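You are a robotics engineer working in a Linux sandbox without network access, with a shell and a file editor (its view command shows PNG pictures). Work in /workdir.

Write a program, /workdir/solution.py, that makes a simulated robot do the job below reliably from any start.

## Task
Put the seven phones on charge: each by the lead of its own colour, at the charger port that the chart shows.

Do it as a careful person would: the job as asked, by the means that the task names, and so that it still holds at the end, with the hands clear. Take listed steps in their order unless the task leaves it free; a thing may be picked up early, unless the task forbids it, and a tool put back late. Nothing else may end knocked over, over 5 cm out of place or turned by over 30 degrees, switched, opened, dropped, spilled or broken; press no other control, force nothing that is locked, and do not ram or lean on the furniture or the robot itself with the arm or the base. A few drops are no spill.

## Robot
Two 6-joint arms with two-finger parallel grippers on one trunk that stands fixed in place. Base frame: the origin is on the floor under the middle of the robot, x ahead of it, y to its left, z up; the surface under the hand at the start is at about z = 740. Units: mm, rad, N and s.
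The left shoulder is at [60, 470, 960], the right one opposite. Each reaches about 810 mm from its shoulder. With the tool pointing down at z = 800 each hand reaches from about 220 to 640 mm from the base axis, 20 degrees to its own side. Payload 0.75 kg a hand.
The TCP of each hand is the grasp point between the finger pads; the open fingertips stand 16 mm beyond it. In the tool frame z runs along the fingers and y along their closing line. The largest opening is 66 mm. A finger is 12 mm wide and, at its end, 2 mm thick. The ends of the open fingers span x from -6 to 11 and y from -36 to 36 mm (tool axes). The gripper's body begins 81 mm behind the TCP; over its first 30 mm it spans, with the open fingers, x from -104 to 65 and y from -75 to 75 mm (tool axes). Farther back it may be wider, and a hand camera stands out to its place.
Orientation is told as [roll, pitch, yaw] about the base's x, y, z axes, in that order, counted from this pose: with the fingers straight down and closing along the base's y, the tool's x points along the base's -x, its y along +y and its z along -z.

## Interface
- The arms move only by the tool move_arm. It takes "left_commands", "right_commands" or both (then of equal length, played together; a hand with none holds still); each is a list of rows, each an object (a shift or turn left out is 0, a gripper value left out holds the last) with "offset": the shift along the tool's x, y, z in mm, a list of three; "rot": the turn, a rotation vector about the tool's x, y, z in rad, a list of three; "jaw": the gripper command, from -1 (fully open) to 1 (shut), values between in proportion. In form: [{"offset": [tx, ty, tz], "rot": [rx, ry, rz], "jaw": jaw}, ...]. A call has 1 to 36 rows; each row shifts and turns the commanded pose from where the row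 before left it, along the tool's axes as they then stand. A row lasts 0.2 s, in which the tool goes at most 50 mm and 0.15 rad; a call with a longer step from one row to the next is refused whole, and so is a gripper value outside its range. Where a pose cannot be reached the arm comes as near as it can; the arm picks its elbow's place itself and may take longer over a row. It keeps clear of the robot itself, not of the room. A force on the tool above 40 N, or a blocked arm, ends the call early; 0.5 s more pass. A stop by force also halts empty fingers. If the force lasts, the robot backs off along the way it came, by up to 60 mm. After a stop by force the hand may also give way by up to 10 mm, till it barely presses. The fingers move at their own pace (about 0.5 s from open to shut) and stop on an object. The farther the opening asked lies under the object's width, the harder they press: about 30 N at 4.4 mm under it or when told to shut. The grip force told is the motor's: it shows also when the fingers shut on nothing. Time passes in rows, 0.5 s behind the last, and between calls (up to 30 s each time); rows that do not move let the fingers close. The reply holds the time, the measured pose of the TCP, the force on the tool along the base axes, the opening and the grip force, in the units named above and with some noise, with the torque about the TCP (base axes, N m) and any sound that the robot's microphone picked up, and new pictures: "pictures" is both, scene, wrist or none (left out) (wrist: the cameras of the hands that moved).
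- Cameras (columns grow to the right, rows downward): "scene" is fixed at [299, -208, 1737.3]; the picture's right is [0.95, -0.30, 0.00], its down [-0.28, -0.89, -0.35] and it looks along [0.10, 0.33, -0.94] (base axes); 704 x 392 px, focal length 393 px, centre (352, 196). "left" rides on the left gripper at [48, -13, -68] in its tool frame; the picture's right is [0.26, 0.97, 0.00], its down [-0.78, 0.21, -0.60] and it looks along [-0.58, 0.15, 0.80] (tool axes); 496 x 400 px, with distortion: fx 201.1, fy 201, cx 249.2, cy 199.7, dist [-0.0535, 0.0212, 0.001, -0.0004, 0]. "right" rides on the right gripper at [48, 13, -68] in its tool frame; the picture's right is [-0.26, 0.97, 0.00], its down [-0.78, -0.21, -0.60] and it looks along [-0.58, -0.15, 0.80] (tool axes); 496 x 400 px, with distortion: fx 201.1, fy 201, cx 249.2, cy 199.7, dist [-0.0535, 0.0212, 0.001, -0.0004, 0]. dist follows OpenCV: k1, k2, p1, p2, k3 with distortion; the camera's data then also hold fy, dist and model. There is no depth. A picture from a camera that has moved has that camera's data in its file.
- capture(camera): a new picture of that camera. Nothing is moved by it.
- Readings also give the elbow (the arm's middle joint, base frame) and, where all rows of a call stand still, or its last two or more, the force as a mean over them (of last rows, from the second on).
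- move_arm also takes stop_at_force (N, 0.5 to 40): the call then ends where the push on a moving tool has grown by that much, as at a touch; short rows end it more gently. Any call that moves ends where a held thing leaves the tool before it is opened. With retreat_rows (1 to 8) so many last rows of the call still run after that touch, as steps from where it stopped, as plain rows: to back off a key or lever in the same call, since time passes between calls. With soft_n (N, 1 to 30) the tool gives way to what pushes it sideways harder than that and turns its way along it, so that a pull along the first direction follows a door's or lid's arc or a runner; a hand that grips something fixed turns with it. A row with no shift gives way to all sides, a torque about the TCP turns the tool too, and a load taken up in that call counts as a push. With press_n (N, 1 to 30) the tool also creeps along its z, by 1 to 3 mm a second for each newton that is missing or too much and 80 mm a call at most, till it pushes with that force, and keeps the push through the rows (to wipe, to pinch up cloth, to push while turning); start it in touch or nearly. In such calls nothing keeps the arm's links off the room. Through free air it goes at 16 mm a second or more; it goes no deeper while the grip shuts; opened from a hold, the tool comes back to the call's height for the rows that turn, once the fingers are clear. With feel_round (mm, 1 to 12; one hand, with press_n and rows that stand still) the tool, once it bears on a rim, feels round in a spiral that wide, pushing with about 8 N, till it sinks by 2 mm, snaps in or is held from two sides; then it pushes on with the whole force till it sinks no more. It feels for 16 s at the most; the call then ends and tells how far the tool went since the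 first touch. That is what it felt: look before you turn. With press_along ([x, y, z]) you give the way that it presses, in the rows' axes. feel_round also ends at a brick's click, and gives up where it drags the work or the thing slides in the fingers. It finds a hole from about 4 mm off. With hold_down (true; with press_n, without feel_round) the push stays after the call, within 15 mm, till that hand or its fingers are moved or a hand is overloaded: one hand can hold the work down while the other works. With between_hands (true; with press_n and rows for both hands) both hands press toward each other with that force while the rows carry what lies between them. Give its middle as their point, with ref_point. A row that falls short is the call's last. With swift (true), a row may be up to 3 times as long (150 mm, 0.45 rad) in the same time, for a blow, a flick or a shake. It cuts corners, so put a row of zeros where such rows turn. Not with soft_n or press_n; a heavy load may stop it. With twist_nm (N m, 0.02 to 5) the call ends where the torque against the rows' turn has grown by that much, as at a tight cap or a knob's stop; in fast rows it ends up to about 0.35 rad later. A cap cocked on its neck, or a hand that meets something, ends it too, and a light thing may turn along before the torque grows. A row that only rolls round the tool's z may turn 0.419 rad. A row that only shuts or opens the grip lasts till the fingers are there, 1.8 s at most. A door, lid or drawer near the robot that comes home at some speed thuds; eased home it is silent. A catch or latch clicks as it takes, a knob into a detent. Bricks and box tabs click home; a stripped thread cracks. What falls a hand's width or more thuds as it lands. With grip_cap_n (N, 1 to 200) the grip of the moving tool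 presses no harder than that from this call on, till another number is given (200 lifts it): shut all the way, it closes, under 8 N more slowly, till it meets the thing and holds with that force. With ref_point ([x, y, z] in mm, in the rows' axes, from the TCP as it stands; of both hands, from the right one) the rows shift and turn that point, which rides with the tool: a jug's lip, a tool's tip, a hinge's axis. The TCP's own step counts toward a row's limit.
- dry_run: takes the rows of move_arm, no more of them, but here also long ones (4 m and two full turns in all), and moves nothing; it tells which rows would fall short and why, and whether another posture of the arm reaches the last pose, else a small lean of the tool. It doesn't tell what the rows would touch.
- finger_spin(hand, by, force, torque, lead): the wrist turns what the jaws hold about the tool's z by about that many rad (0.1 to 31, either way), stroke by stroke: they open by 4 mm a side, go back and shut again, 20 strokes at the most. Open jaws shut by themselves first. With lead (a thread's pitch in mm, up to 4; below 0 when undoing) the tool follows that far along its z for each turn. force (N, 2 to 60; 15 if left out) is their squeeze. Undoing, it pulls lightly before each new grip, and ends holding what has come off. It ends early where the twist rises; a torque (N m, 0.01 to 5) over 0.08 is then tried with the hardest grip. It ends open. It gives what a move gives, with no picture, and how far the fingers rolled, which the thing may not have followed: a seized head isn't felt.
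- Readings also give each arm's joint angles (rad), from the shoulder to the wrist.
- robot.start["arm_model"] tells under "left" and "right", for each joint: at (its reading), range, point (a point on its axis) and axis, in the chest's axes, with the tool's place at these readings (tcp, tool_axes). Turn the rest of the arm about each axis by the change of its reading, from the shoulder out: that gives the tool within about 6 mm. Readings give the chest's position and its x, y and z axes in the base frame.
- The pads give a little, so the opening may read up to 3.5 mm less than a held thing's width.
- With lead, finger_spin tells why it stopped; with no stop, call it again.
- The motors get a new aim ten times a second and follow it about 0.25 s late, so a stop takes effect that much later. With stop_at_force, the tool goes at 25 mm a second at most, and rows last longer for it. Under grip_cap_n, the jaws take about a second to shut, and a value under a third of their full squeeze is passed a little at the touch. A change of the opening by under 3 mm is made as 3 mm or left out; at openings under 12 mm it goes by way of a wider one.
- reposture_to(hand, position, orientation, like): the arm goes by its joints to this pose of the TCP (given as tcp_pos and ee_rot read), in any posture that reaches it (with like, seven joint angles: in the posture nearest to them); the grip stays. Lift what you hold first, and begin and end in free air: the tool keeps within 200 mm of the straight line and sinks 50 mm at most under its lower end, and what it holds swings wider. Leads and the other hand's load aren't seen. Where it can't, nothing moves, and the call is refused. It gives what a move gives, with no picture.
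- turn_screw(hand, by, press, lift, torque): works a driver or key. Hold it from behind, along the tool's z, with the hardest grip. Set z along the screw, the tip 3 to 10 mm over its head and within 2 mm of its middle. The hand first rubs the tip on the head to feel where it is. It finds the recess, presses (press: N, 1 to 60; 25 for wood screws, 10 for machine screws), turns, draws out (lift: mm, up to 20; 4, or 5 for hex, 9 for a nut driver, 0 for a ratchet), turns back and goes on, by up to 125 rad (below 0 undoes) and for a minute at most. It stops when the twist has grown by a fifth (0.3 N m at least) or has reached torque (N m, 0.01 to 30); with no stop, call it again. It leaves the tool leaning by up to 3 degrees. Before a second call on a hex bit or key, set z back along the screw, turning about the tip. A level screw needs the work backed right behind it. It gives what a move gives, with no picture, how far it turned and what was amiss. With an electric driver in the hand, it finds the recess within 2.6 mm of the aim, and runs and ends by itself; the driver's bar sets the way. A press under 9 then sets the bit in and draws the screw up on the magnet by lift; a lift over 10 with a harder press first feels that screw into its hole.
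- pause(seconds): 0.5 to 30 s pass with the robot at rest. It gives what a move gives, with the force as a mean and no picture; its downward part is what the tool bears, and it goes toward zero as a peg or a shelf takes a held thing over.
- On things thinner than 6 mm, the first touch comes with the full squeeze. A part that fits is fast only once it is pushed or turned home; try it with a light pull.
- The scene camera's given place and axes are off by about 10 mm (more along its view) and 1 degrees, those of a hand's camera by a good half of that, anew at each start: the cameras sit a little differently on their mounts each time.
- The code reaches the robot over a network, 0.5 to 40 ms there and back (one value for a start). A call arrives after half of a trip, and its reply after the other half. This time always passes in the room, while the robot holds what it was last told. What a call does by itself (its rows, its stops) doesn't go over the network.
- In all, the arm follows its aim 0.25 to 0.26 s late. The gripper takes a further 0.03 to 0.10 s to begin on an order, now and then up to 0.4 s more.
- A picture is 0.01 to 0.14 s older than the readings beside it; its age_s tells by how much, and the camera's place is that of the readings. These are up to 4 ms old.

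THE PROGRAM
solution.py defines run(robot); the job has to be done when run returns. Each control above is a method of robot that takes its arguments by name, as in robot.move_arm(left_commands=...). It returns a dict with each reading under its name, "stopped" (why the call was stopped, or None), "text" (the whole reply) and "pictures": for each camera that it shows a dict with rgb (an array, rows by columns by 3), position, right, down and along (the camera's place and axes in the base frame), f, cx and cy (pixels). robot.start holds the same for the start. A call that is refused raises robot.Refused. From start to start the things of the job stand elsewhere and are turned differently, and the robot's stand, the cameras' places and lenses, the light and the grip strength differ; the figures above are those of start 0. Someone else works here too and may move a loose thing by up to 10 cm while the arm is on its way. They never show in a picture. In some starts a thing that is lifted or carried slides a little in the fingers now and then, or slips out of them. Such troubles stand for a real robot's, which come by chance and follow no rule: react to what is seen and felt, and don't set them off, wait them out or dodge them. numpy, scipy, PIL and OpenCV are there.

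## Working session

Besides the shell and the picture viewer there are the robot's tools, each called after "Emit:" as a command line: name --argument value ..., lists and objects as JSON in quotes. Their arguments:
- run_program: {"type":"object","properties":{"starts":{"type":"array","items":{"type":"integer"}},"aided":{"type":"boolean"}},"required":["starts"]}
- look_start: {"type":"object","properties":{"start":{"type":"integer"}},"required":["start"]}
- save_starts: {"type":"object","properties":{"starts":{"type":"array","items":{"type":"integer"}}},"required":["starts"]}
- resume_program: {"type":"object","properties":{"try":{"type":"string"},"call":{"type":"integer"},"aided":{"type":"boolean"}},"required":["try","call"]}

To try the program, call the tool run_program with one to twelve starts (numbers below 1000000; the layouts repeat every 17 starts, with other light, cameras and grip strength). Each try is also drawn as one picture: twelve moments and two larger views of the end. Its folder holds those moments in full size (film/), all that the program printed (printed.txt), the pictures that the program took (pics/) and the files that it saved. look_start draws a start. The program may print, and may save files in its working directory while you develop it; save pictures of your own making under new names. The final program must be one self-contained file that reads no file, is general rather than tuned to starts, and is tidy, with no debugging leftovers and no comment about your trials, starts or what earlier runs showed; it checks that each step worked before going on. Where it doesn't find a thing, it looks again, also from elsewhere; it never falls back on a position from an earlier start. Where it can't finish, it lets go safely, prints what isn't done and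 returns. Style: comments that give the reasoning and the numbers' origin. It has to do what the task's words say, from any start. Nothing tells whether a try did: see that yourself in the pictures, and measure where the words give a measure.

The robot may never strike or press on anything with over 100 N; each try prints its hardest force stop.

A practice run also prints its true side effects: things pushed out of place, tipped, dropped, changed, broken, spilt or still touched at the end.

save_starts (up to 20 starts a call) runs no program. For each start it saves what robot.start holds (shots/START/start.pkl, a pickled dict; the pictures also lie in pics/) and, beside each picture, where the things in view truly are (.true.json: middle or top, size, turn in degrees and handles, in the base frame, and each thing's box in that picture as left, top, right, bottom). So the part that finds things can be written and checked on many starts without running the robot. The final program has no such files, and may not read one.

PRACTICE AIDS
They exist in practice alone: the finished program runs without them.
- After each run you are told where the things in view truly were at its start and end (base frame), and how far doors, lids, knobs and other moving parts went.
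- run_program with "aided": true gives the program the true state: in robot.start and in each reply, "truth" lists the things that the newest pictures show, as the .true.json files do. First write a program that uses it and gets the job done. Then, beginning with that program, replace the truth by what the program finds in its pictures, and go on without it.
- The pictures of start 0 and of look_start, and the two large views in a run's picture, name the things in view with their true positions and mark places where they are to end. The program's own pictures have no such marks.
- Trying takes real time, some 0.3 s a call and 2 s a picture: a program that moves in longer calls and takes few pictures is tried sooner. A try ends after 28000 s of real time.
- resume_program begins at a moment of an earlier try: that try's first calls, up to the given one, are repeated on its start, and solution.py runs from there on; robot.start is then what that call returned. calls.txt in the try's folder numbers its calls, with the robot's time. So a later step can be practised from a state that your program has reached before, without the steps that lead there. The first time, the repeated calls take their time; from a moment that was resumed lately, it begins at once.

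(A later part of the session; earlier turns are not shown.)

```bash
cd /workdir; cat src/f_job.py
```

```text
# ---------------------------------------------------------------- the job

# With more lean than 40 degrees the hand's camera would come within 15 mm of the table.
LEANS = np.arange(-10, 41, 5) * DEG
ON_BODY, ON_CORD = (15, 12, 18, 21), (32, 42, 55, 70)  # where to grip, in mm behind the shoulder
# Seen from 230 mm above, these spots cover all the table in front of the station.
SURVEY = [np.array([x, y, 0.0]) for x, y in ((-50, 330), (-180, 330), (-180, 110), (-50, 110),
                                             (-50, -110), (-180, -110), (-180, -330), (-50, -330))]
TABLE = np.moveaxis(np.mgrid[-300:80:2, -500:500:2, 3:4][..., 0], 0, -1).astype(float)  # cells of the map
WORTH_MOVING = 2.5  # trouble that outweighs laying a plug elsewhere first; lifting one out of a loop counts 1


def cells(points):
    return (points[..., 1::-1] - TABLE[0, 0, 1::-1]) / 2


def ends_of(colour):
    return [End(colour, WIDE), End(colour, NARROW)]


def middle_of(end, pose):
    return pose(-end.plug.length / 2 * X)


class Job:
    def __init__(self, robot):
        self.arms = [Arm(robot, "left"), Arm(robot, "right")]
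        self.parked = set()
        self.hold = None
        self.chart, self.phones = [], []  # votes
        self.mouths = {}  # end: the mouth that it belongs in
        self.seen = {}  # end: its pose when it was last seen
        self.doubted = []  # (end, place) where a closer look did not bear a sighting out
        self.offered, self.seated = set(), set()  # ends left in their mouths; ends seen to be home
        self.leeway = {}  # end: how far out it may seem to stand
        self.lost = set()  # ends that cannot be seen, or not be taken where they lie
        self.current = None  # the lead whose turn it is
        # Maps of all leads and of each: 1 where it lies, 0 where it does not, 0.3 where nothing was seen.
        self.clutter = np.full(TABLE.shape[:2], 0.3, np.float32)
        self.leads = {colour: self.clutter.copy() for colour in COLOURS}
        self.chance = np.random.default_rng(0)

    # ---- taking turns

    def park(self, arm):
        if arm not in self.parked:
            arm.swing(arm.chain.posture(aim([300, 450 * arm.sign, 1000], 0)))
            self.parked.add(arm)

    def use(self, arm):
        """Both hands work over the same strip of table, so the idle one waits beside its shoulder."""
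        self.park(self.arms[arm.side == "left"])
        self.parked.discard(arm)
        return arm

    # ---- getting to know the hands and the station

    def find_mount(self, arm):
        """The black fingers show best against bare table, wide open and half shut."""
        x, y = (400, 400) if arm.side == "left" else (370, -150)
        for dx, dy, dz in ((0, 0, 0), (-30, -60, 20), (0, 50, 40), (-50, 0, 60)):
            arm.swing(arm.chain.posture(aim([x + dx, y + dy, 850 + dz], -20 * DEG)), opening=66, look=True)
            shots = [(arm.picture(), arm.opening)]
            arm.grip(34, look=True)
            mount = fit_mount(arm.side, shots + [(arm.picture(), arm.opening)])
            note('mount', arm.side, mount and mount.minus(nominal_mount(arm.side)) * SC)  #dev
            if mount:
                arm.mount = mount
                return
        raise Trouble(f"the {arm.side} camera does not make out its fingers")

    def find_station(self, arm):
        y = 150 if arm.side == "left" else 0
        for x, dy, z, lean in ((420, 0, 910, 42), (400, 50, 890, 35), (400, -30, 930, 30), (370, 90, 900, 42)):
            arm.swing(arm.chain.posture(aim([x, y + dy * arm.sign, z], lean * DEG)), opening=66, look=True)
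            picture = arm.picture()
            if arm.locate(picture, afresh=True):
                return self.read_labels(arm, picture)
            note('NO LOCK', arm.side)  #dev
        raise Trouble(f"the {arm.side} camera does not find the charger")

    def read_labels(self, arm, picture):
        self.chart += chart_votes(picture, arm.camera)
        self.phones += phone_votes(picture, arm.camera)

    def look_at_station(self, arm, hand):
        if arm.ease(hand) > 0:
            self.use(arm).travel(hand, opening=66, look=True)
            picture = arm.picture()
            c = arm.hand  #dev
            if fit := arm.locate(picture):
                self.read_labels(arm, picture)
            note('  cal', fit and (fit.share, len(fit.seated), arm.hand.minus(c) * SC))  #dev

    def calibrate(self, arm):
        """The joints read degrees wrong; views of the station from several postures tell by how much."""
        self.find_mount(self.use(arm))
        self.find_station(arm)
        y = 75 if arm.side == "left" else -130
        for x, dy, z, lean, heading in ((-60, 0, 140, 35, 0), (-30, 50, 115, 20, 0), (-80, 80, 100, 15, -20),
                                        (-80, -40, 90, 35, 15), (-70, 0, 70, 35, 0)):
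            self.look_at_station(arm, aim([x, y + dy * arm.sign, z], lean * DEG, heading * arm.sign * DEG))
        arm.rise()
        note(arm.state * np.r_[1, 1, 1, [57.3] * 7, SC, SC])  #dev

    def read_chart(self):
        """Gives each plug its mouth, looking again from further places while anything is in doubt."""
        for y in (0, 120, -120, 220, -220, 60, -60, 170, -170):
            ports, slots = settle(self.chart), settle(self.phones)
            note('chart', ports, slots, len(self.chart), len(self.phones))  #dev
            if ports and slots:
                for colour in COLOURS:
                    self.mouths[End(colour, WIDE)] = port_place(ports[colour])
                    self.mouths[End(colour, NARROW)] = socket_place(slots[colour])
                return
            self.look_at_station(self.arms[y < -50], aim([-50, y, 140], 25 * DEG))
        raise Trouble("the chart or the phones' colours cannot be read")

    # ---- finding plugs

    def overlook(self, spot, height):
        """A picture from above this spot, by the hand that gets there with least ado."""
        def view(arm, slant):
            # With the fingers 8 degrees back from the line of sight, they hide nothing near the spot.
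            hand = aim([0, 0, 0], (slant - 8) * DEG)
            hand = hand.shifted(spot + height * (turn(-slant * DEG * Y) @ Z) - hand(arm.mount.p))
            hand = hand.shifted(max(ROAM_Z - hand(FINGERTIP)[:, 2].min(), 0) * Z)
            return min(arm.ease(hand), 8) - 3 * (arm in self.parked) - slant / 8, arm, hand

        _, arm, hand = max((view(arm, slant) for arm in self.arms for slant in (0, 10, 20, 30, 40)), key=lambda v: v[0])
        self.use(arm).travel(hand, opening=66, look=True)
        picture = arm.picture()
        arm.locate(picture)
        uv, shown = table_view(picture, arm.camera, TABLE, steep=0.6)
        for colour, cover in self.leads.items():
            cover[shown] = sample(lead_likeness(picture, colour), uv[shown]) > 0
        self.clutter[shown] = np.max([sample(likeness(picture, colour), uv[shown]) for colour in COLOURS], 0) > 0
        return arm, picture

    def sightings(self, arm, picture, colour, around, level=0.0):
        """Loose plugs of this colour."""
        plugged = [arm.camera.inv()(body_corners(end.plug, 3.0) + self.mouths[end])
                   for end in self.seated if end.colour == colour]
        kinds = [plug for plug in (WIDE, NARROW) if End(colour, plug) not in self.seated]
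        return spot_plugs(picture, arm.camera, colour, kinds, around, level, picture.cover(plugged))

    def survey(self):
        """Maps the leads, finds the loose plugs, and sees whether the others are still in."""
        best, there = {}, set()
        for spot in SURVEY:
            arm, picture = self.overlook(spot, 230)
            mosaic(arm, picture, spot is SURVEY[0], spot is SURVEY[-1])  #dev
            there |= {end for end in self.seated if shows(picture, arm.camera, *end, Pose(p=self.mouths[end]))}
            for colour in filter(self.loose, COLOURS):
                for one in self.sightings(arm, picture, colour, spot):
                    end = End(colour, one.plug)
                    if one.score > best.get(end, 0):
                        best[end], self.seen[end] = one.score, one.pose
        for end in sorted(self.seated - there):
            self.inspect(end)
        for end in sorted(self.mouths.keys() - self.seen.keys() - self.lost):
            self.attempt(self.find, end)
        for end in best: note('  seen', end.colour, end.plug.name, best[end], self.seen[end].p, self.seen[end].heading / DEG)  #dev

    def sitting(self, end):
        """The plug's pose if it sticks in its mouth, however deep; else None."""
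        mouth, prior = self.mouths[end], spread(4, 1, 0.7, 2 * DEG, 3 * DEG, 4 * DEG)
        for aside in (0, 35, -35):
            arm, picture = self.overlook((mouth - 20 * X + aside * Y) * [1, 1, 0], mouth[2] + 120)
            fit = max((fit_plug(picture, arm.camera, *end, Pose(p=mouth - out * X), prior) for out in (0.5, 5)),
                      key=lambda f: f.share)
            snap(picture, arm.camera, end.plug, fit.pose)  #dev
            note('  sitting', end.colour, end.plug.name, fit.share, fit.pose.minus(Pose(p=mouth)) * SC, tru(arm.reply, f'{end.plug.name} {end.colour} plug'))  #dev
            if fit.share > 0.6 and shows(picture, arm.camera, *end, fit.pose):
                return fit.pose
        return None

    def inspect(self, end, firm=False):
        """Home, the body stands 0.6 mm off the face; before its last jump, 4 mm."""
        pose = self.sitting(end)
        out = self.mouths[end][0] - pose.p[0] if pose else np.inf
        # A slanting view may add up to 2 mm; a plug just felt to go home shows how much.
        if firm and out < 3:
            self.leeway[end] = max(1.8, out + 0.9)
        if out < self.leeway.get(end, 1.8):
            self.seated.add(end)
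        else:
            self.seated.discard(end)
        if not pose:
            self.offered.discard(end)
        return pose

    def find(self, end):
        """Looks where the plug last was, then before its lead's port, then all over the table."""
        port = self.mouths[End(end.colour, WIDE)]
        last = middle_of(end, self.seen.get(end, Pose(p=port - 70 * X))) * [1, 1, 0]
        spots = [(last, 170), ((port - 70 * X) * [1, 1, 0], 200)]
        spots += [(spot, 230) for spot in sorted(SURVEY, key=lambda spot: np.linalg.norm(spot - last))]
        best, found = -np.inf, None
        for spot, height in spots:
            # No two looks are quite alike, so that one unlucky sheen or overlap does not come back.
            arm, picture = self.overlook(spot + np.r_[self.chance.uniform(-15, 15, 2), 0], height)
            sightings = self.sightings(arm, picture, end.colour, spot)
            for one in sightings or self.sightings(arm, picture, end.colour, spot, CHARGER_TOP):
                doubts = sum(who == end and np.linalg.norm(place - one.middle) < 15 for who, place in self.doubted)
                score = one.score - 0.15 * doubts - 0.3 * (one.plug is not end.plug)
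                note('  find', spot, one.plug.name, one.score, score, one.pose.p, one.pose.heading / DEG)  #dev
                snap(picture, arm.camera, one.plug, one.pose)  #dev
                if score > best:
                    best, found = score, one.pose
            if best > 0.72:
                break
        if found is None:
            self.lost.add(end)
            raise Trouble("the plug is not to be seen")
        self.lost.discard(end)
        self.seen[end] = found
        return found

    # ---- choosing how to take them

    @property
    def columns(self):
        """What stands firm: charger, rack, and the seated plugs with their sleeves."""
        columns = [(0, CHARGER_DEPTH, -CHARGER_HALF, CHARGER_HALF, CHARGER_TOP),
                   (RACK_X, 220, -RACK_HALF, RACK_HALF, PHONE_TOP)]
        for end in self.seated:
            (x, y, z), plug = self.mouths[end], end.plug
            columns.append((x - plug.length - SLEEVE, x, y - plug.width / 2, y + plug.width / 2, z + plug.height / 2))
        return columns

    def grips(self, end, pose, backs):
        """(ease, drawback, grip) for each way to take the plug without striking anything firm."""
        plug, columns = end.plug, self.columns
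        points = hand_points(plug.width + 2 * GAP)
        for back in backs:
            # A cord in the strips where the fingers come down would be pinched with the plug.
            strip = np.mgrid[-7:8, 2.5:GAP + 5, 0:1].reshape(3, -1).T + [-back, plug.width / 2, 0]
            crowded = sample(self.clutter, cells(pose(np.r_[strip, strip * [1, -1, 1]]))).mean()
            for arm in self.arms:
                for lean in LEANS:
                    grip = Grip(arm, lean, back)
                    hand = hand_at(plug, pose, grip)
                    if clearance(hand(points) + 3 * Z, columns) > 2 and (ease := arm.ease(hand)) > 0:
                        drawback = 40 * crowded + abs(back - 15) / 4 + abs(lean / DEG - 30) / 10
                        yield ease, drawback + self.chance.uniform(0, 0.3), grip

    def ease_at_mouth(self, end, grip):
        """Under 15 degrees of lean the fingers' front edges would meet the charger before the plug is home."""
        mouth = Pose(p=self.mouths[end])
        return grip.arm.ease(hand_at(end.plug, mouth, grip)) if grip.lean > 14 * DEG else -np.inf

    def direct_grip(self, end, pose):
        """The best grip that takes the plug all the way into its mouth, or None."""
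        options = [(min(ease, self.ease_at_mouth(end, grip), 14), drawback, grip)
                   for ease, drawback, grip in self.grips(end, pose, ON_BODY)]
        best = max((option for option in options if option[0] > 0), key=lambda o: o[0] - o[1], default=None)
        note('  grip', best and (best[0], best[1], best[2].arm.side, best[2].lean / DEG, best[2].back))  #dev
        return best and best[2]

    def free_place(self, end, grip, near):
        """A bare place, not far off, where this grip can lay the plug and one grip can take it home."""
        onward = [other for other in (Grip(arm, lean, 15) for arm in self.arms for lean in LEANS)
                  if self.ease_at_mouth(end, other) > 0]
        # Near enough to the table's edge for room, yet not so near that the cord's loop hangs over it.
        places = np.mgrid[-180:-49:10, -320:321:10, 0:1].reshape(3, -1).T + end.plug.height / 2 * Z
        middles = places - end.plug.length / 2 * X
        crowded = sample(cv2.blur(self.clutter, (23, 25)), cells(middles))
        way = np.linalg.norm((places - near)[:, :2], axis=1)
        # Leads whose turn is yet to come may well come after this plug's.
        snared = sum(self.snare(colour, end, middles) * (0.2 if self.loose(colour) and colour != self.current else 1)
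                     for colour in COLOURS)
        for k in np.argsort(12 * crowded + snared + way / 120 + 10 * (way < 30)):
            place = Pose(p=places[k])
            if (grip.arm.ease(hand_at(end.plug, place, grip)) > 2
< truncated lines 278-293 >
...          fit = fit_plug(picture, arm.camera, *end, pose, spread(4, 4, 2, 5 * DEG, 5 * DEG, 6 * DEG), reach)
            note('  aim', fit.share, len(fit.seated), fit.pose.minus(pose) * SC, fit.pose.p)  #dev
            snap(picture, arm.camera, plug, fit.pose)  #dev
            if not shows(picture, arm.camera, *end, fit.pose) or np.linalg.norm(fit.pose.p - pose.p) > 15:
                self.doubted.append((end, middle_of(end, pose)))
                raise Trouble("the plug is not where it was seen")
            if fit.share > 0.45:
                self.seen[end] = pose = fit.pose
                hand = hand_at(plug, pose, grip)
        self.grasp(end, pose, grip)
        if plug is WIDE and abs(arm.opening + 0.6 - NARROW.width) < 1 and grip.back in ON_BODY:
            self.doubted += 2 * [(end, middle_of(end, pose))]
            self.let_go()
            raise Trouble("that was the lead's other plug")

    def grasp(self, end, pose, grip):
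        """From just above: down in short steps, each correcting the last, and shut."""
        arm, hand = grip.arm, hand_at(end.plug, pose, grip)
        for height, gain in ((8, 0.9), (4, 0.6), (0.7, 0.4)):
            arm.nudge((hand.p + height * Z - arm.hand.p) * [gain, gain, 1])
            note('  down', height, arm.hand.minus(hand) * SC, arm.force)  #dev
        arm.grip(0)
        note('  shut', arm.opening, arm.reply[arm.side + '_grasp_force'], arm.hand.minus(hand) * SC)  #dev
        # The fingers centre and square the plug, and leave the rest of its pose as it was.
        square = hand.inv() @ Pose(turn(pose.heading * Z), pose.p)
        self.hold = Hold(end, grip, square.moved((arm.hand.inv() @ pose).minus(square) * [1, 0, 1, 0, 1, 0]))
        if arm.opening < 1:
            raise Trouble("the fingers shut on nothing")

    def let_go(self):
        if self.hold.lodged:
            self.offered.add(self.hold.end)
        arm, plug, self.hold = self.hold.arm, self.hold.plug, None
        arm.grip(plug.width + 2 * GAP)
        arm.nudge(-45 * arm.hand.R[:, 2], pace=15)
        arm.rise()

    def put_down(self, place):
        # A plug that stands on its side tips over when it is let go leaning by more than 30 degrees.
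        on_side = self.hold.grip.back in ON_BODY and abs(self.hold.arm.opening + 1.1 - self.hold.plug.height) < 1
        note('  lay', on_side)  #dev
        self.hold.lay_down(place, self.chance.choice([-42, 42]) * DEG * on_side)
        self.seen[self.hold.end] = place
        self.let_go()

    def shift(self, end, pose):
        """Lays a plug that is hemmed in, turned away or on the other hand's side where it can be taken."""
        options = sorted(self.grips(end, pose, ON_BODY + ON_CORD), key=lambda o: o[1] - min(o[0], 14))
        for _, _, grip in options[:12]:
            if place := self.free_place(end, grip, pose.p):
                # Cords may have moved since that part of the table was last seen.
                self.overlook(place.p * [1, 1, 0], 200)
                place = self.free_place(end, grip, pose.p) or place
                note('  shift', grip.arm.side, grip.lean / DEG, grip.back)  #dev
                self.pick(end, pose, grip)
                self.hold.lift(self.columns)
                return self.put_down(place)
        self.lost.add(end)
        raise Trouble("the plug lies where no hand can take it")

    def tug(self, end):
        """Drags a hidden or hemmed-in plug out by its cord."""
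        self.lost.discard(end)
        other, = set(ends_of(end.colour)) - {end}
        known = Pose(p=self.mouths[other]) if other in self.offered else self.seen.get(other)
        lying = TABLE[self.leads[end.colour] > 0.5]
        if not len(lying):
            raise Trouble("its cord is not to be seen")
        arm, picture = self.overlook(np.r_[self.chance.uniform(-170, -130), np.median(lying[:, 1]), 0], 240)
        way = []
        if known:
            way = trace_cord(picture, arm.camera, end.colour, known(-(other.plug.length + SLEEVE) * X),
                             known.heading + np.arange(160, 201, 10) * DEG)
        if len(way) < 25:
            way = trace_cord(picture, arm.camera, end.colour, self.chance.choice(lying), np.arange(0, 360, 10) * DEG)
        traced(picture, arm.camera, way)  #dev
        # The nearer to the lost end the grip, the more slack is left toward the other one.
        options = []
        for k in range(max(len(way) // 2, 2), len(way) - 2, 2):
            along = way[k + 2] - way[k - 2]
            pose = Pose(turn(np.arctan(along[1] / (along[0] or 1e-9)) * Z), way[k]) @ Pose(p=ON_CORD[0] * X)
            goal = Pose(p=np.r_[max(pose.p[0] - 110, -200), pose.p[1], 2])
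            options += [(min(ease, 8) - drawback + k / 2, pose, goal, grip)
                        for ease, drawback, grip in self.grips(end, pose, ON_CORD[:1])
                        if grip.arm.ease(hand_at(end.plug, goal, grip)) > 0]
        if not options:
            raise Trouble("its cord lies where no hand can take it")
        _, pose, goal, grip = max(options, key=lambda option: option[0])
        note('  tug', len(way), pose.p, pose.heading / DEG, goal.p, grip.arm.side, grip.lean / DEG)  #dev
        self.use(grip.arm).travel(hand_at(end.plug, pose, grip).shifted(ROAM_Z * Z), opening=end.plug.width + 2 * GAP)
        grip.arm.go(hand_at(end.plug, pose, grip).shifted(16 * Z))
        self.grasp(end, pose, grip)
        grip.arm.nudge(10 * Z)
        # The joints' friction reads as up to 15 N; much more than that means that the plug is snagged.
        grip.arm.go(hand_at(end.plug, goal, grip).shifted(8 * Z), pace=5, stop_at_force=25)
        self.seen[end] = goal.shifted(40 * X)
        self.let_go()

    def detour(self, end):
        """A phone's cord hangs across the port below it and curves toward its own; go round the other side."""
        for colour, plug in self.seated:
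            phone, port = (self.mouths[End(colour, kind)][1] for kind in (NARROW, WIDE))
            if plug is NARROW and end.plug is WIDE and abs(phone - self.mouths[end][1]) < 20:
                # Half a plug, a finger and half a cord make 12 mm; as much again is to spare.
                return phone + np.copysign(24, phone - port) - self.mouths[end][1]
        return 0.0

    def connect(self, end):
        """One go at getting the plug home, or at least to a better place."""
        sitting = self.inspect(end) if end in self.offered else None
        if end in self.seated:
            return
        pose = sitting or self.find(end)
        grip = self.direct_grip(end, pose)
        if grip is None:
            return self.shift(end, pose)
        self.pick(end, pose, grip)
        hold, mouth = self.hold, self.mouths[end]
        # One that stands out by more than its last jump has jammed, and is set in anew.
        if not (sitting and mouth[0] - sitting.p[0] < 4.8 and hold.press(mouth)):
            hold.lift(self.columns)
            hold.check()
            self.seen[end] = Pose(p=mouth - 40 * X)
            hold.insert(mouth, self.detour(end))
        self.let_go()
        self.inspect(end, hold.firm)

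    def recover(self):
        """Lays down what is held, rather than dropping it, and takes the hand out of the way."""
        try:
            if self.hold and not self.hold.lodged and self.hold.arm.opening > 1:
                self.hold.lift(self.columns)
                if place := self.free_place(self.hold.end, self.hold.grip, self.hold.tip):
                    self.put_down(place)
        except Trouble as trouble:
            print(f"While laying the plug down, {trouble}.")
        try:
            if self.hold:
                self.let_go()
            for arm in set(self.arms) - self.parked:
                arm.rise()
        except Trouble as trouble:
            print(f"While drawing back, {trouble}.")

    # ---- choosing what comes next

    def loose(self, colour):
        return [end for end in ends_of(colour) if end not in self.seated]

    def course(self, colour):
        """Along the station: where this lead's wide and narrow plug lie, and where they go."""
        goals = [self.mouths[end][1] for end in ends_of(colour)]
        return [self.seen[end].p[1] if end in self.seen else goal for end, goal in zip(ends_of(colour), goals)] + goals

    def snare(self, colour, end, places):
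        """How much trouble a lead, once plugged in, makes for a plug whose middle lies at these places."""
        wide, narrow, port, phone = self.course(colour)
        x, y = places[..., 0], places[..., 1]
        hidden = 4.0 * (abs(y - port) < 24) * (x > -60) * (end != End(colour, WIDE))  # under the wide plug
        if end.colour == colour:
            return hidden
        low, high = sorted((port, phone))
        # The loop reaches 160 mm out. Where the ends swap sides it twists, and tapers to a shorter curl.
        twisted = (wide - narrow) * (port - phone) < 0
        reach = 160 - twisted * (high - low) / 3
        taper, curl = twisted * np.clip((x + 40) / (40 - reach), 0, 1), phone + 0.35 * (port - phone)
        outside = np.max([low + (curl - low) * taper - y, y - high - (curl - high) * taper, -reach - x], 0)
        # A plug inside the loop takes it along when lifted, and the farther it goes the harder that pulls.
        goals = self.course(end.colour)[2:]
        beyond = max(low - self.mouths[end][1], self.mouths[end][1] - high, 0)
        pull = 1 + beyond / (16 if reach < 130 else 40) + 4 * (min(goals) < low and max(goals) > high)
        return hidden + np.clip(1 - outside / 35, 0, 1) * pull

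    def covering(self, colour, end):
        """From 0 to 1: how near to this plug the other lead crosses or touches the plug's own."""
        if min(abs(y - self.seen[end].p[1]) for y in self.course(colour)[:2]) > 150:
            return 0.0  # too far off; what shows of its colour here is a blend of others
        zone = np.mgrid[-140:6:2, -14:15:2, 0:1].T
        near = np.clip((zone[..., 0] + 140) / 100, 0, 1)
        found = sample(self.leads[colour], cells(self.seen[end](zone))) > 0.5
        return np.sort(near * found, None)[-8:].mean()

    def hindrance(self, first, later):
        """How much trouble it makes to plug in one lead while another still lies on the table."""
        wide, narrow, port, phone = self.course(first)
        cost = 0.3 * (abs(phone - self.course(later)[2]) < 20)  # its cord would hang over the other's port
        for end in self.seen.keys() - self.seated:
            middle = middle_of(end, self.seen[end])
            if end.colour == first:
                cost += 3 * self.covering(later, end)  # lifting it would throw the other lead about
            elif end.colour == later:
                swept = (middle[1] - (wide + narrow) / 2) * (middle[1] - (port + phone) / 2) < 0
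                cost += min(self.snare(first, end, middle), 2 * WORTH_MOVING) + 0.35 * swept
        return cost

    def first_of(self, colours):
        """The first lead of the order in which these get least in each other's way."""
        cost = {pair: self.hindrance(*pair) for pair in permutations(colours, 2)}
        order = min(permutations(colours), key=lambda order: sum(cost[pair] for pair in combinations(order, 2)))
        note('order', *order, sum(cost[pair] for pair in combinations(order, 2)), [(a[0] + b[0], round(float(cost[a, b]), 1)) for a, b in combinations(order, 2) if cost[a, b] > 0.5])  #dev
        return order[0]

    def sequence(self, colour):
        """The order of a lead's two ends."""
        wide, narrow, port, phone = self.course(colour)
        # Carried past its own lead's other plug, a plug twists the loop. Where that can't be
        # helped the wide one goes first, so that the phone's cord ends up on top of it.
        swap = (wide - narrow) * (port - narrow) < 0 < (wide - narrow) * (port - phone)
        return ends_of(colour)[::-1 if swap else 1]

    def make_room(self, colour):
        """Moves loose plugs from where this lead would bury them."""
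        for end in sorted(self.seen.keys() - self.offered - {self.sequence(colour)[0]}):
            if (self.snare(colour, end, middle_of(end, self.seen[end])) > WORTH_MOVING
                    and all(self.covering(other, end) < 0.8 for other in COLOURS if other != end.colour)):
                save_job(self); note('===== room', end.colour, end.plug.name)  #dev
                self.attempt(self.clear, end)
                overview(self, self.seen[end].p[1], 'room ' + end.colour + ' ' + end.plug.name)  #dev

    def clear(self, end):
        self.shift(end, self.find(end))

    def attempt(self, action, end):
        """Does one thing to one plug, and tidies up if it goes wrong. Returns whether it went well."""
        try:
            action(end)
            return True
        except Trouble as trouble:
            note('TROUBLE', trouble)  #dev
            print(f"The {end.plug.name} {end.colour} plug: {trouble}.")
            self.recover()
            return False

    def plug_in(self, colour):
        """Both ends go in one after the other, before other leads can bury the second."""
        self.current = colour
        self.make_room(colour)
        for end in self.sequence(colour):
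            mishaps = 0
            for _ in range(6):
                if end in self.seated or CALL[0] > CAP: break  #dev
                #final if end in self.seated:
                #final     break
                save_job(self); note('=====', end.colour, end.plug.name, time.process_time())  #dev
                mishaps += not self.attempt(self.connect, end)
                if end not in self.offered and (mishaps > 1 or end in self.lost):
                    mishaps = 0
                    save_job(self); note('===== tug', end.colour, end.plug.name)  #dev
                    self.attempt(self.tug, end)
            overview(self, self.mouths[end][1] * .5, end.colour + ' ' + end.plug.name)  #dev

    def prepare(self):
        for arm in self.arms[::-1]:
            self.calibrate(arm)
        self.read_chart()

    def work(self):
        failures = Counter()
        # Seven turns do it if all goes well; the rest are for plugs that come out again.
        for _ in range(24):
            save_job(self); note('===== survey', time.process_time())  #dev
            if any(map(self.loose, COLOURS)):
                self.survey()
            else:
                # Later leads may have tugged at earlier ones.
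                for end in sorted(self.offered, key=lambda end: self.mouths[end][1]):
                    self.inspect(end)
            waiting = [colour for colour in COLOURS if self.loose(colour) and failures[colour] < 3]
            if not waiting:
                return
            if CALL[0] > CAP: return  #dev
            colour = self.first_of([c for c in waiting if failures[c] == min(failures[c] for c in waiting)])
            self.plug_in(colour)
            failures[colour] += bool(self.loose(colour))
```

```bash
cd /workdir; sed -n 275,296p src/f_job.py; cat src/e_hold.py
```

```text
        for k in np.argsort(12 * crowded + snared + way / 120 + 10 * (way < 30)):
            place = Pose(p=places[k])
            if (grip.arm.ease(hand_at(end.plug, place, grip)) > 2
                    and any(other.arm.ease(hand_at(end.plug, place, other)) > 5 for other in onward)):
                note('  place', place.p, crowded[k], snared[k], way[k])  #dev
                return place
        return None

    # ---- handling them

    def pick(self, end, pose, grip):
        plug, arm = end.plug, self.use(grip.arm)
        hand = hand_at(plug, pose, grip)
        arm.travel(hand.shifted(ROAM_Z * Z), opening=plug.width + 2 * GAP)
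        for height, reach in ((50, 10), (16, 5)):
            arm.go(hand.shifted(height * Z), look=True)
            picture = arm.picture()
            arm.locate(picture)
            fit = fit_plug(picture, arm.camera, *end, pose, spread(4, 4, 2, 5 * DEG, 5 * DEG, 6 * DEG), reach)
            note('  aim', fit.share, len(fit.seated), fit.pose.minus(pose) * SC, fit.pose.p)  #dev
            snap(picture, arm.camera, plug, fit.pose)  #dev
            if not shows(picture, arm.camera, *end, fit.pose) or np.linalg.norm(fit.pose.p - pose.p) > 15:


# ---------------------------------------------------------------- one plug in one hand

FINGERTIP = np.array([[-0.4, 0, 16], [9.3, 0, 16]])  # its front and rear corner, tool frame
CARRY_Z = 78.0  # just clear of the phones: the higher a plug goes, the more it tugs at other leads
ROAM_Z = 85.0  # for empty fingertips: over the phones and the cords that hang from them
GAP = 5.5  # from finger to plug before the grip: twice the hand's error, yet little room for a cord

End = namedtuple("End", "colour plug")
# The fingers lean forward by `lean` and meet the lead `back` mm behind the plug's shoulder.
Grip = namedtuple("Grip", "arm lean back")


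def hand_at(plug, pose, grip):
    """The hand that grips a plug in this pose, with the fingertips as low as its underside."""
    hand = aim([0, 0, 0], grip.lean, pose.heading)
    tips, spot = hand(FINGERTIP), pose(-grip.back * X)
    under = pose(-min(grip.back, plug.length) * X)[2] - plug.height / 2
    # Heights from one picture are up to 3 mm off, so a plug that seems so near a top lies on it.
    top = CHARGER_TOP if spot[0] > 0 and under > CHARGER_TOP - 5 else 0
    return hand.shifted(np.r_[spot[:2] - tips.mean(0)[:2], max(under - 3, top) - tips[:, 2].min()])


def hand_points(opening):
    """Points on the outside of the fingers, the camera and the gripper's body (tool frame)."""
    up = np.arange(0, 84, 4.0)[:, None]
    finger = np.vstack([[x, opening / 2 + 2.1, 16] + up * [slope, 0.44, -1]
                        for x, slope in ((-0.4, -0.37), (4.5, -0.08), (9.3, 0.2))])
    return np.vstack([finger, finger * [1, -1, 1], np.mgrid[35:66:10, -36:37:12, -56:-55].reshape(3, -1).T,
                      np.mgrid[-104:66:13, -75:76:15, -81:-80].reshape(3, -1).T])


def clearance(points, columns):
    """How far the points stay from upright columns, each given as its x range, y range and top."""
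    x, y, z = points.T[..., None]
    near, far, right, left, top = np.transpose(columns)
    return np.max([near - x, x - far, right - y, y - left, z - top], 0).min()


class Hold:
    """A plug between the fingers; `inside` is its pose in the hand's frame."""

    def __init__(self, end, grip, inside):
        self.end, self.grip, self.inside = end, grip, inside
        self.arm, self.plug = grip.arm, end.plug
        self.lodged = False  # the tongue is in its mouth, so the hand must not rise
        self.firm = False  # it was felt to go home

    @property
    def tip(self):
        return (self.arm.hand @ self.inside)(self.plug.tongue * X)

    def hand_for(self, tip):
        """The hand pose that holds the plug level and straight with its tip at this point."""
        return Pose(p=tip - self.plug.tongue * X) @ self.inside.inv()

    def check(self):
        # The pads give by about half a millimetre; a cord or the other kind of plug makes nearly four.
        if abs(self.arm.opening + 0.6 - self.plug.width) > 1.3:
            raise Trouble(f"the fingers are {self.arm.opening} mm apart, which is not the plug's width")

    def lift(self, columns):
        """Draws the plug back from whatever is over it, and raises it."""
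        pose, half = self.arm.hand @ self.inside, self.plug.width / 2
        body = pose(np.mgrid[-self.plug.length:self.plug.tongue:8j, -half:half:3j, 0:1].reshape(3, -1).T)
        back = next((b for b in range(0, 60, 5) if clearance(body - b * X, columns) > 3), 60)
        if back:
            self.arm.nudge(-back * X + Z)
        self.arm.nudge(max(CARRY_Z - pose.p[2], 0) * Z, pace=15)

    def lay_down(self, pose, roll=0.0):
        hand = hand_at(self.plug, pose, self.grip)
        self.arm.travel(hand.shifted(CARRY_Z * Z))
        if roll:
            rolled = pose @ Pose(turn(roll * X)) @ pose.inv() @ hand
            rolled = rolled.shifted((5 - rolled(hand_points(self.plug.width + 2 * GAP))[:, 2].min()) * Z)
            hand = rolled if self.arm.ease(rolled) > 0 else hand
        self.arm.go(hand.shifted(10 * Z))
        self.arm.nudge((hand.p[2] + 2 - self.arm.hand.p[2]) * Z)

    def measure(self):
        """Finds the plug between the fingers, and the hand before the station, in the last picture."""
        arm = self.arm
        self.check()
        picture = arm.picture()
        near = finger_mask(picture, arm.mount, arm.opening, [np.sign(arm.mount.p[1])])
        # The fingers leave it free only to slide and pivot in their own plane.
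        prior = spread(3, 0.3, 3, 1 * DEG, 5 * DEG, 1 * DEG)
        fit = fit_plug(picture, arm.mount, *self.end, self.inside, prior, hidden=near)
        if fit.share < 0.75:
            slips = [self.inside @ Pose(turn(pitch * DEG * Y), shift * X) for pitch in (-15, 0, 15) for shift in (-4, 4)]
            fit = max([fit] + [fit_plug(picture, arm.mount, *self.end, slip, prior, 8, near) for slip in slips],
                      key=lambda f: f.share)
        note('  measure', fit.share, len(fit.seated), (self.inside.inv() @ fit.pose).minus(Pose()) * SC, arm.opening)  #dev
        snap(picture, arm.mount, self.plug, fit.pose)  #dev
        if fit.share < 0.6:
            raise Trouble("the plug cannot be made out between the fingers")
        self.inside = fit.pose
        if self.inside.inv()(FINGERTIP)[:, 0].max() > -2:
            raise Trouble("the fingers are too far forward for the plug to go home")
        c = arm.hand  #dev
        fit = arm.locate(picture, covered=picture.cover([(arm.mount.inv() @ self.inside)(body_corners(self.plug, 1))]))
        note('  locate', fit and (fit.share, len(fit.seated), arm.hand.minus(c) * SC))  #dev

    def line_up(self, mouth):
        """Brings the tip up to the mouth, until it touches or is 3 mm in."""
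        arm = self.arm
        arm.go(self.hand_for(mouth - 19 * X), pace=10, look=True)
        self.measure()
        # While all joints keep turning one way their friction stays the same, so small
        # corrections are followed; once one reverses, the hand sticks for millimetres.
        for gap in (14, 10, 7, 5, 3.5, 2.5):
            arm.nudge((mouth - gap * X - self.tip) * [1, 0.6, 0.6])
            note('  gap', gap, self.tip - mouth, arm.force)  #dev
        # The force reading is mostly friction, so the touch shows as the hand falling behind.
        lag = 0.0
        while lag < 2.0 and self.tip[0] < mouth[0] + 3:
            before = self.tip[0]
            arm.nudge(X + (mouth - self.tip) * [0, 0.6, 0.6])
            lag = max(0.0, lag + 1 - (self.tip[0] - before))
            note('  feel', lag, self.tip - mouth, arm.force)  #dev

    def push(self, mouth):
        """Pushes straight in, ever harder, and relaxes. Returns whether the plug sticks in the mouth."""
        arm, touch, free, tongue = self.arm, self.tip, self.arm.command, self.plug.tongue
        force, aside, depths, snapped = 0.0, np.zeros(3), [touch[0] - mouth[0]] * 2, False
        self.lodged = self.firm = missed = False
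        while force < 36 and not (self.firm or missed):
            # A plug that has just jumped needs no more force; near the robot's 40 N stop, steps are halved.
            if depths[-1] - depths[-2] < 2:
                force += 2 if np.linalg.norm(arm.force) < 29 else 1
            # Pivoting between the pads, the plug would buckle sideways unless the hand is held to its line.
            aside = 0.8 * aside + 0.6 * (touch - self.tip) * [0, 1, 1]
            pushing = free.shifted(arm.in_base(aside + (self.tip - touch) * X))
            try:
                arm.finish(arm.rows_to(pushing.moved(arm.give(self.inside(tongue * X), force * X)), 10, 2))
                load = np.linalg.norm(arm.force)
            except Trouble:
                force = load = 40
            note('  push', force, self.tip - mouth, arm.force, tru(arm.reply, f'{self.plug.name} {self.end.colour} plug'))  #dev
            depths.append(self.tip[0] - mouth[0])
            # The last 3 or 4 mm go in one jump; the tip's own place is known to 2 mm at worst.
            deep = depths[-1] > tongue - 2.2
            snapped |= deep and depths[-1] - depths[-3] > 2.5
            self.firm = deep and load > 33 or snapped and (load > 28 or depths[-1] - depths[-2] < 0.5)
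            missed = (abs(self.tip - touch)[1:].max() > 3 or depths[-1] > tongue + 4.5
                      or force >= 18 and depths[-1] < 0.5)
        self.lodged = not missed and depths[-1] > 2.5
        arm.finish(arm.rows_to(free.shifted(arm.in_base((self.tip - touch - 2) * X)), 10))
        note('  relaxed', self.tip - mouth, arm.force, self.lodged, self.firm)  #dev
        self.check()
        return self.lodged

    def press(self, mouth):
        """For a plug that was gripped in its mouth: pushes it the rest of the way."""
        self.lodged = True
        self.arm.finish([], look=True)
        self.measure()
        self.lodged = abs(self.tip - mouth)[1:].max() < 3
        return self.lodged and self.push(mouth)

    def insert(self, mouth, detour):
        """detour: how far aside to come down, because a cord hangs over the mouth."""
        arm = self.arm
        # Coming down close to the station keeps the cords of other leads behind the plug.
        arm.travel(self.hand_for((mouth - 38 * X + detour * Y) * [1, 1, 0] + CARRY_Z * Z))
        if detour:
            arm.go(self.hand_for(mouth - 30 * X + detour * Y + 5 * Z))
        arm.go(self.hand_for(mouth - 32 * X + (5 if detour else 12) * Z), look=True)
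        self.measure()
        # The mouth's chamfer catches about a millimetre, so that is the step of the search.
        for aside in (0 * Z, Z, -Z, 2 * Z, 1.2 * Y, -1.2 * Y, -2 * Z):
            self.line_up(mouth + aside)
            if self.push(mouth + aside):
                return
            note('  MISSED')  #dev
            arm.nudge((mouth[0] - 30 - self.tip[0]) * X)
        raise Trouble("the plug does not go in")
```

```bash
cd /workdir; cat src/c_plugs.py
```

```text
# ---------------------------------------------------------------- colours and plugs

# The leads' colours in a picture that is balanced so that the table's wood reads WOOD.
WOOD = np.array([200.0, 165.0, 110.0])
COLOURS = {"red": (200, 64, 60), "white": (237, 237, 237), "green": (76, 156, 88), "yellow": (226, 192, 62),
           "blue": (68, 108, 195), "purple": (135, 88, 174), "orange": (228, 116, 58)}


def tint(rgb):
    """Place on the colour wheel, the same in light and shade."""
    r, g, b = np.moveaxis(np.asarray(rgb, np.float32), -1, 0)
    return np.stack([r - g, (r + g - 2 * b) / 3 ** 0.5], -1) / (r + g + b + 10)[..., None]


def wood_in(picture):
    """The table's colour in this picture, or None if little of it shows."""
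    r, g, b = picture.rgb.reshape(-1, 3).T
    wood = (r > 1.08 * g) & (r < 1.4 * g) & (g > 1.2 * b) & (g < 2 * b) & (b > 40) & (r < 250)
    return np.median(picture.rgb.reshape(-1, 3)[wood], 0) if wood.mean() > 0.1 else None


def likeness(picture, colour):
    """From -1 to 1: how surely each pixel has this colour."""
    if colour not in picture.likeness:
        here = tint(picture.balanced)

        # Sheen pales a colour and shade deepens it, so each is a stretch of a ray on the wheel.
        def distance(rgb, palest=0.72, deepest=1.5):
            ray = tint(rgb)
            depth = np.clip(here @ ray / (ray @ ray + 1e-6), palest, deepest)
            return np.hypot(here[..., 0] - depth * ray[0], here[..., 1] - depth * ray[1])

        rivals = [distance(rgb) for name, rgb in COLOURS.items() if name != colour] + [distance(WOOD, 0.85, 1.2)]
        margin = np.min(rivals, 0) - distance(COLOURS[colour])
        # Black things have any tint, and bare metal has that of white.
        lit = (picture.balanced.max(-1) / max(COLOURS[colour]) - (0.45 if colour == "white" else 0.25)) / 0.1
        picture.likeness[colour] = np.clip(np.minimum(margin / 0.05, lit), -1, 1).astype(np.float32)
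    return picture.likeness[colour]


def lead_likeness(picture, colour):
    """The same, less what only passes for this lead: bare tongues, and other leads' rims blurred into the wood."""
    like = likeness(picture, colour).copy()
    rims = {"orange": ["red"], "purple": ["blue"], "white": ["blue", "purple", "green"], "yellow": ["green"]}
    for other in rims.get(colour, []):
        like[cv2.dilate(likeness(picture, other), np.ones((5, 5))) > np.maximum(like - 0.9, -0.3)] = -1
    if colour == "white":
        _, labels, boxes, _ = cv2.connectedComponentsWithStats((like > 0).astype(np.uint8))
        like[(boxes[:, 2:4].max(1) < 18)[labels]] = -1
    return like


# A plug's frame: the origin is where the tongue leaves the body, x runs out along the tongue.
# The bodies are boxes with rounded edges; sizes in mm as measured in pictures.
Plug = namedtuple("Plug", "name length width height tongue tip_width tip_height")
WIDE = Plug("wide", 27.3, 16.4, 8.75, 9.0, 12.0, 2.7)
NARROW = Plug("narrow", 25.5, 12.7, 8.0, 6.5, 8.3, 0.7)
ROOT, TIP = 1, 2  # tags of the edges where the tongue comes into view and where it ends
ROUNDING, SLEEVE, CORD = 1.15, 10.0, 390.0  # edge radius; lengths of the cord's sleeves and of the cord


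def corners(low, high):
    return np.array([[x, y, z] for x in (low[0], high[0]) for y in (low[1], high[1]) for z in (low[2], high[2])], float)


def body_corners(plug, grown=0.0):
    half = np.array([0, plug.width / 2, plug.height / 2]) + grown
    return corners(-half - plug.length * X, half)


def plug_outline(plug, eye, without=None):
    """The outline as seen from `eye` (plug frame), less where the cord crosses it and less one tag."""
    edges, axes = Edges(), np.eye(3)
    half = np.array([plug.length, plug.width, plug.height]) / 2 - ROUNDING
    for a, b, c in ((0, 1, 2), (1, 2, 0), (2, 0, 1)):
        for s, t in ((1, 1), (1, -1), (-1, 1), (-1, -1)):
            core = s * half[b] * axes[b] + t * half[c] * axes[c] - plug.length / 2 * X
            view = (eye - core) * (1 - axes[a])
            lean = ROUNDING / max(np.linalg.norm(view), ROUNDING)
            for side in (1, -1):
                out = lean * unit(view) + side * np.sqrt(1 - lean ** 2) * np.cross(axes[a], unit(view))
                if out[b] * s > 0 and out[c] * t > 0:
                    middle, reach = core + ROUNDING * out, (half[a] - 0.3) * axes[a]
                    edges.line(middle - reach, middle + reach, -out, int(2 * half[a]))
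    tip, half = np.array([plug.tongue, 0, plug.tip_height / 2]), plug.tip_width / 2
    # Seen flatly from behind, the body hides the whole tongue.
    sight = tip + (eye - tip) * (plug.height / 2 - tip[2]) / max(eye[2] - tip[2], 1)
    if sight[0] > 0.7:
        edges.tags[(edges.points[:, 0] > -ROUNDING) & (abs(edges.points[:, 1] - sight[1]) < half)] = ROOT
        edges.line(tip - 0.9 * half * Y, tip + 0.9 * half * Y, -X, int(2 * half), tag=TIP)
    rays = unit(eye - edges.points)
    cord = np.outer(np.linspace(-plug.length - SLEEVE - 10, -plug.length - 1, 12), X)
    apart = np.linalg.norm(np.cross(cord[:, None] - edges.points, rays), axis=2).min(0)
    edges.rows = edges.rows[(apart > 4) & (edges.tags != without)]
    return edges


def fit_plug(picture, camera, colour, plug, guess, prior, reach=4.0, hidden=None):
    """Refines a plug's pose in the frame that `camera` is given in."""
    hidden = cv2.dilate(picture.fingers if hidden is None else hidden, np.ones((3, 3)), iterations=2)

    def eye(pose):
        return pose.inv() @ camera

    def usable(_camera, _edges, uv):
        return sample(hidden, uv) == 0

    # The colour's likeness pulls in from afar; the picture's own edges are then more exact.
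    like = 50 * cv2.GaussianBlur(likeness(picture, colour), (0, 0), 1)
    fits = []
    # A bright tongue passes for part of a white body, a dull one does not; both are tried.
    for vague, exact in ((TIP, None), (ROOT, None)) if colour == "white" else ((TIP, TIP),):
        pose = guess
        for image, reaches, without in ((like, (reach, reach), vague), (like, (3, 2), vague),
                                        (picture.balanced, (1.5, 1.5, 1.2), exact)):
            views = [(picture, image, plug_outline(plug, eye(pose).p, without), usable)]
            fit = fit_edges(views, guess, prior, reaches, pose, eye, faint=6.0, bloom=0.15)
            pose = fit.pose
        fits.append(fit)
    return max(fits, key=lambda fit: fit.share)


class Sighting(namedtuple("Sighting", "score plug pose")):
    @property
    def middle(self):
        return self.pose(-self.plug.length / 2 * X)


def match_body(patch, colour, slant):
    """Score and pose of a plug's middle in a top view of likeness, 1 px to the mm, about its centre."""
    plug = Plug("either", *(np.add(WIDE[1:], NARROW[1:]) / 2))
    matches = []
    for heading in np.arange(0, 360, 10) * DEG:
        pose = Pose(turn(heading * Z)) @ Pose(p=plug.length / 2 * X)

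        def shape(points):
            flat = pose(points)[:, :2] - points[:, 2:] * slant
            hull = cv2.convexHull(np.round(8 * (flat[:, ::-1] + 45)).astype(np.int32))
            return cv2.fillConvexPoly(np.zeros((91, 91), np.uint8), hull, 1, shift=3) > 0

        body, rim = shape(body_corners(plug, -1.0)), shape(body_corners(plug, 3.0))
        # The cord tells the back from the front.
        cord = shape(corners([-plug.length - SLEEVE - 5, -1, -1], [-plug.length, 1, 1])) & ~body
        rim &= ~shape(body_corners(plug, 1.0)) & ~shape(corners([-plug.length - SLEEVE, -4, -3], [0, 4, 3]))
        if colour == "white":
            rim &= ~shape(corners([0, -6, -2], [plug.tongue, 6, 2]))
        kernel = 0.45 * body / body.sum() - 0.4 * rim / rim.sum() + 0.15 * cord / max(cord.sum(), 1)
        score = cv2.matchTemplate(patch, kernel.astype(np.float32), cv2.TM_CCORR)
        i, j = np.unravel_index(np.argmax(score), score.shape)
        matches.append((float(score[i, j]), Pose(pose.R, [i - 15, j - 15, 0])))
    return max(matches, key=lambda match: match[0])


def table_view(picture, camera, points, steep):
    """Pixels of points on the table, and which of them show, at an elevation whose sine is over `steep`."""
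    uv = picture.pixels(camera.inv()(points))
    rays = camera.p - points
    return uv, (picture.inside(uv) & (sample(picture.fingers, uv) == 0) & (unit(rays)[..., 2] > steep)
                & (np.linalg.norm(rays, axis=-1) < 380) & ~on_station(camera.p, points))


def shows(picture, camera, colour, plug, pose):
    """Whether the plug's colour fills most of what should show of its top."""
    top = np.mgrid[2 - plug.length:-2:10j, -4:4:5j, 3:4].reshape(3, -1).T
    uv = picture.pixels(camera.inv()(pose(top)))
    uv = uv[picture.inside(uv) & (sample(picture.fingers, uv) == 0)]
    return len(uv) > 0 and (sample(likeness(picture, colour), uv) > 0).mean() > 0.4


def spot_plugs(picture, camera, colour, kinds, around, level, covered):
    """Plugs of this colour within 170 mm of `around`, best first, on the table or the charger's top."""
    low = around - 170
    x, y = np.mgrid[:340, :340]
    ground = np.stack([x + low[0], y + low[1], np.full(x.shape, level + 4.0)], -1)
    # Flatter than 20 degrees, or from afar, a plug is too few pixels to judge.
    uv, seen = table_view(picture, camera, ground, steep=0.33)
    seen &= sample(covered, uv) == 0
    if level:
        seen &= (ground[..., 0] > -25) & (abs(ground[..., 1]) < CHARGER_HALF + 15)
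    like = np.pad(sample(likeness(picture, colour), uv) * seen, 70)
    # Cords are 4 mm thick and vanish under this opening; bodies do not.
    lumps = cv2.morphologyEx((like > 0).astype(np.uint8), cv2.MORPH_OPEN, cv2.getStructuringElement(2, (9, 9)))
    sightings = []
    for _ in range(8):
        if not lumps.any():
            break
        i, j = np.unravel_index(np.argmax(cv2.blur(lumps.astype(np.float32), (15, 15)) * lumps), lumps.shape)
        middle = np.array([low[0] + i - 70, low[1] + j - 70, level + 4.0])
        ray = camera.p - middle
        score, match = match_body(like[i - 60:i + 61, j - 60:j + 61], colour, ray[:2] / ray[2])
        cv2.circle(lumps, (int(j), int(i)), 12, 0, -1)
        cv2.circle(lumps, (int(j + match.p[1]), int(i + match.p[0])), 20, 0, -1)
        if score > 0.55:
            # Colour bleeds too much to tell the two kinds apart; their edges do it.
            fits = {plug: fit_plug(picture, camera, colour, plug, match.shifted(middle) @ Pose(p=plug.length / 2 * X),
                                   spread(3, 3, 1, 3 * DEG, 3 * DEG, 10 * DEG)) for plug in kinds}
            plug = max(fits, key=lambda kind: fits[kind].share)
            sightings.append(Sighting((score + fits[plug].share) / 2, plug, fits[plug].pose))
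    # One body also matches, less well, when it is taken the wrong way round or half off.
    sightings.sort(key=lambda sighting: -sighting.score)
    return [one for k, one in enumerate(sightings) if one.score > 0.55
            and all(np.linalg.norm(one.middle - better.middle) > 14 for better in sightings[:k])]


def trace_cord(picture, camera, colour, start, headings):
    """The way of a cord over the table, in 5 mm steps, from a point on it for as far as it shows.

    A beam search keeps the smooth ways that stay on the cord's colour; so it goes straight on at crossings.
    """
    # A step on the cord gains 1, one on bare wood loses 0.7, and one where it may be hidden loses little.
    hidden = picture.fingers | (np.max([likeness(picture, other) for other in COLOURS], 0) > 0)
    gains = np.clip(lead_likeness(picture, colour) + 0.3, np.where(hidden, -0.1, -0.7), 1).astype(np.float32)
    gains[[0, -1]] = gains[:, [0, -1]] = -0.1
    start = camera.p + (start - camera.p) * (camera.p[2] - 2) / (camera.p[2] - start[2])
    bends = np.arange(-24, 25, 8) * DEG
    paths, scores = np.tile(start, (len(headings), 1, 1)), np.zeros(len(headings))
    best = 0, paths[0]
    for _ in range(int(CORD / 5)):
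        parent = np.repeat(np.arange(len(paths)), len(bends))
        headings = (headings[:, None] + bends).ravel()
        heads = paths[parent, -1] + 5 * np.c_[np.cos(headings), np.sin(headings), 0 * headings]
        walked = (np.linalg.norm(paths[parent] - heads[:, None], axis=2) < 4).any(1)
        gain = np.where(walked, -0.5, sample(gains, picture.pixels(camera.inv()(heads))))
        scores = scores[parent] + gain - 2 * np.resize(bends, len(heads)) ** 2
        ranked = np.argsort(-scores)
        _, firsts = np.unique(np.c_[heads[:, :2] / 2, headings / 0.2][ranked].round(), axis=0, return_index=True)
        keep = ranked[np.sort(firsts)[:300]]
        paths = np.concatenate([paths[parent[keep]], heads[keep, None]], 1)
        headings, scores = headings[keep], scores[keep]
        if scores[0] > best[0]:
            best = scores[0], paths[0]
    return best[1]
```

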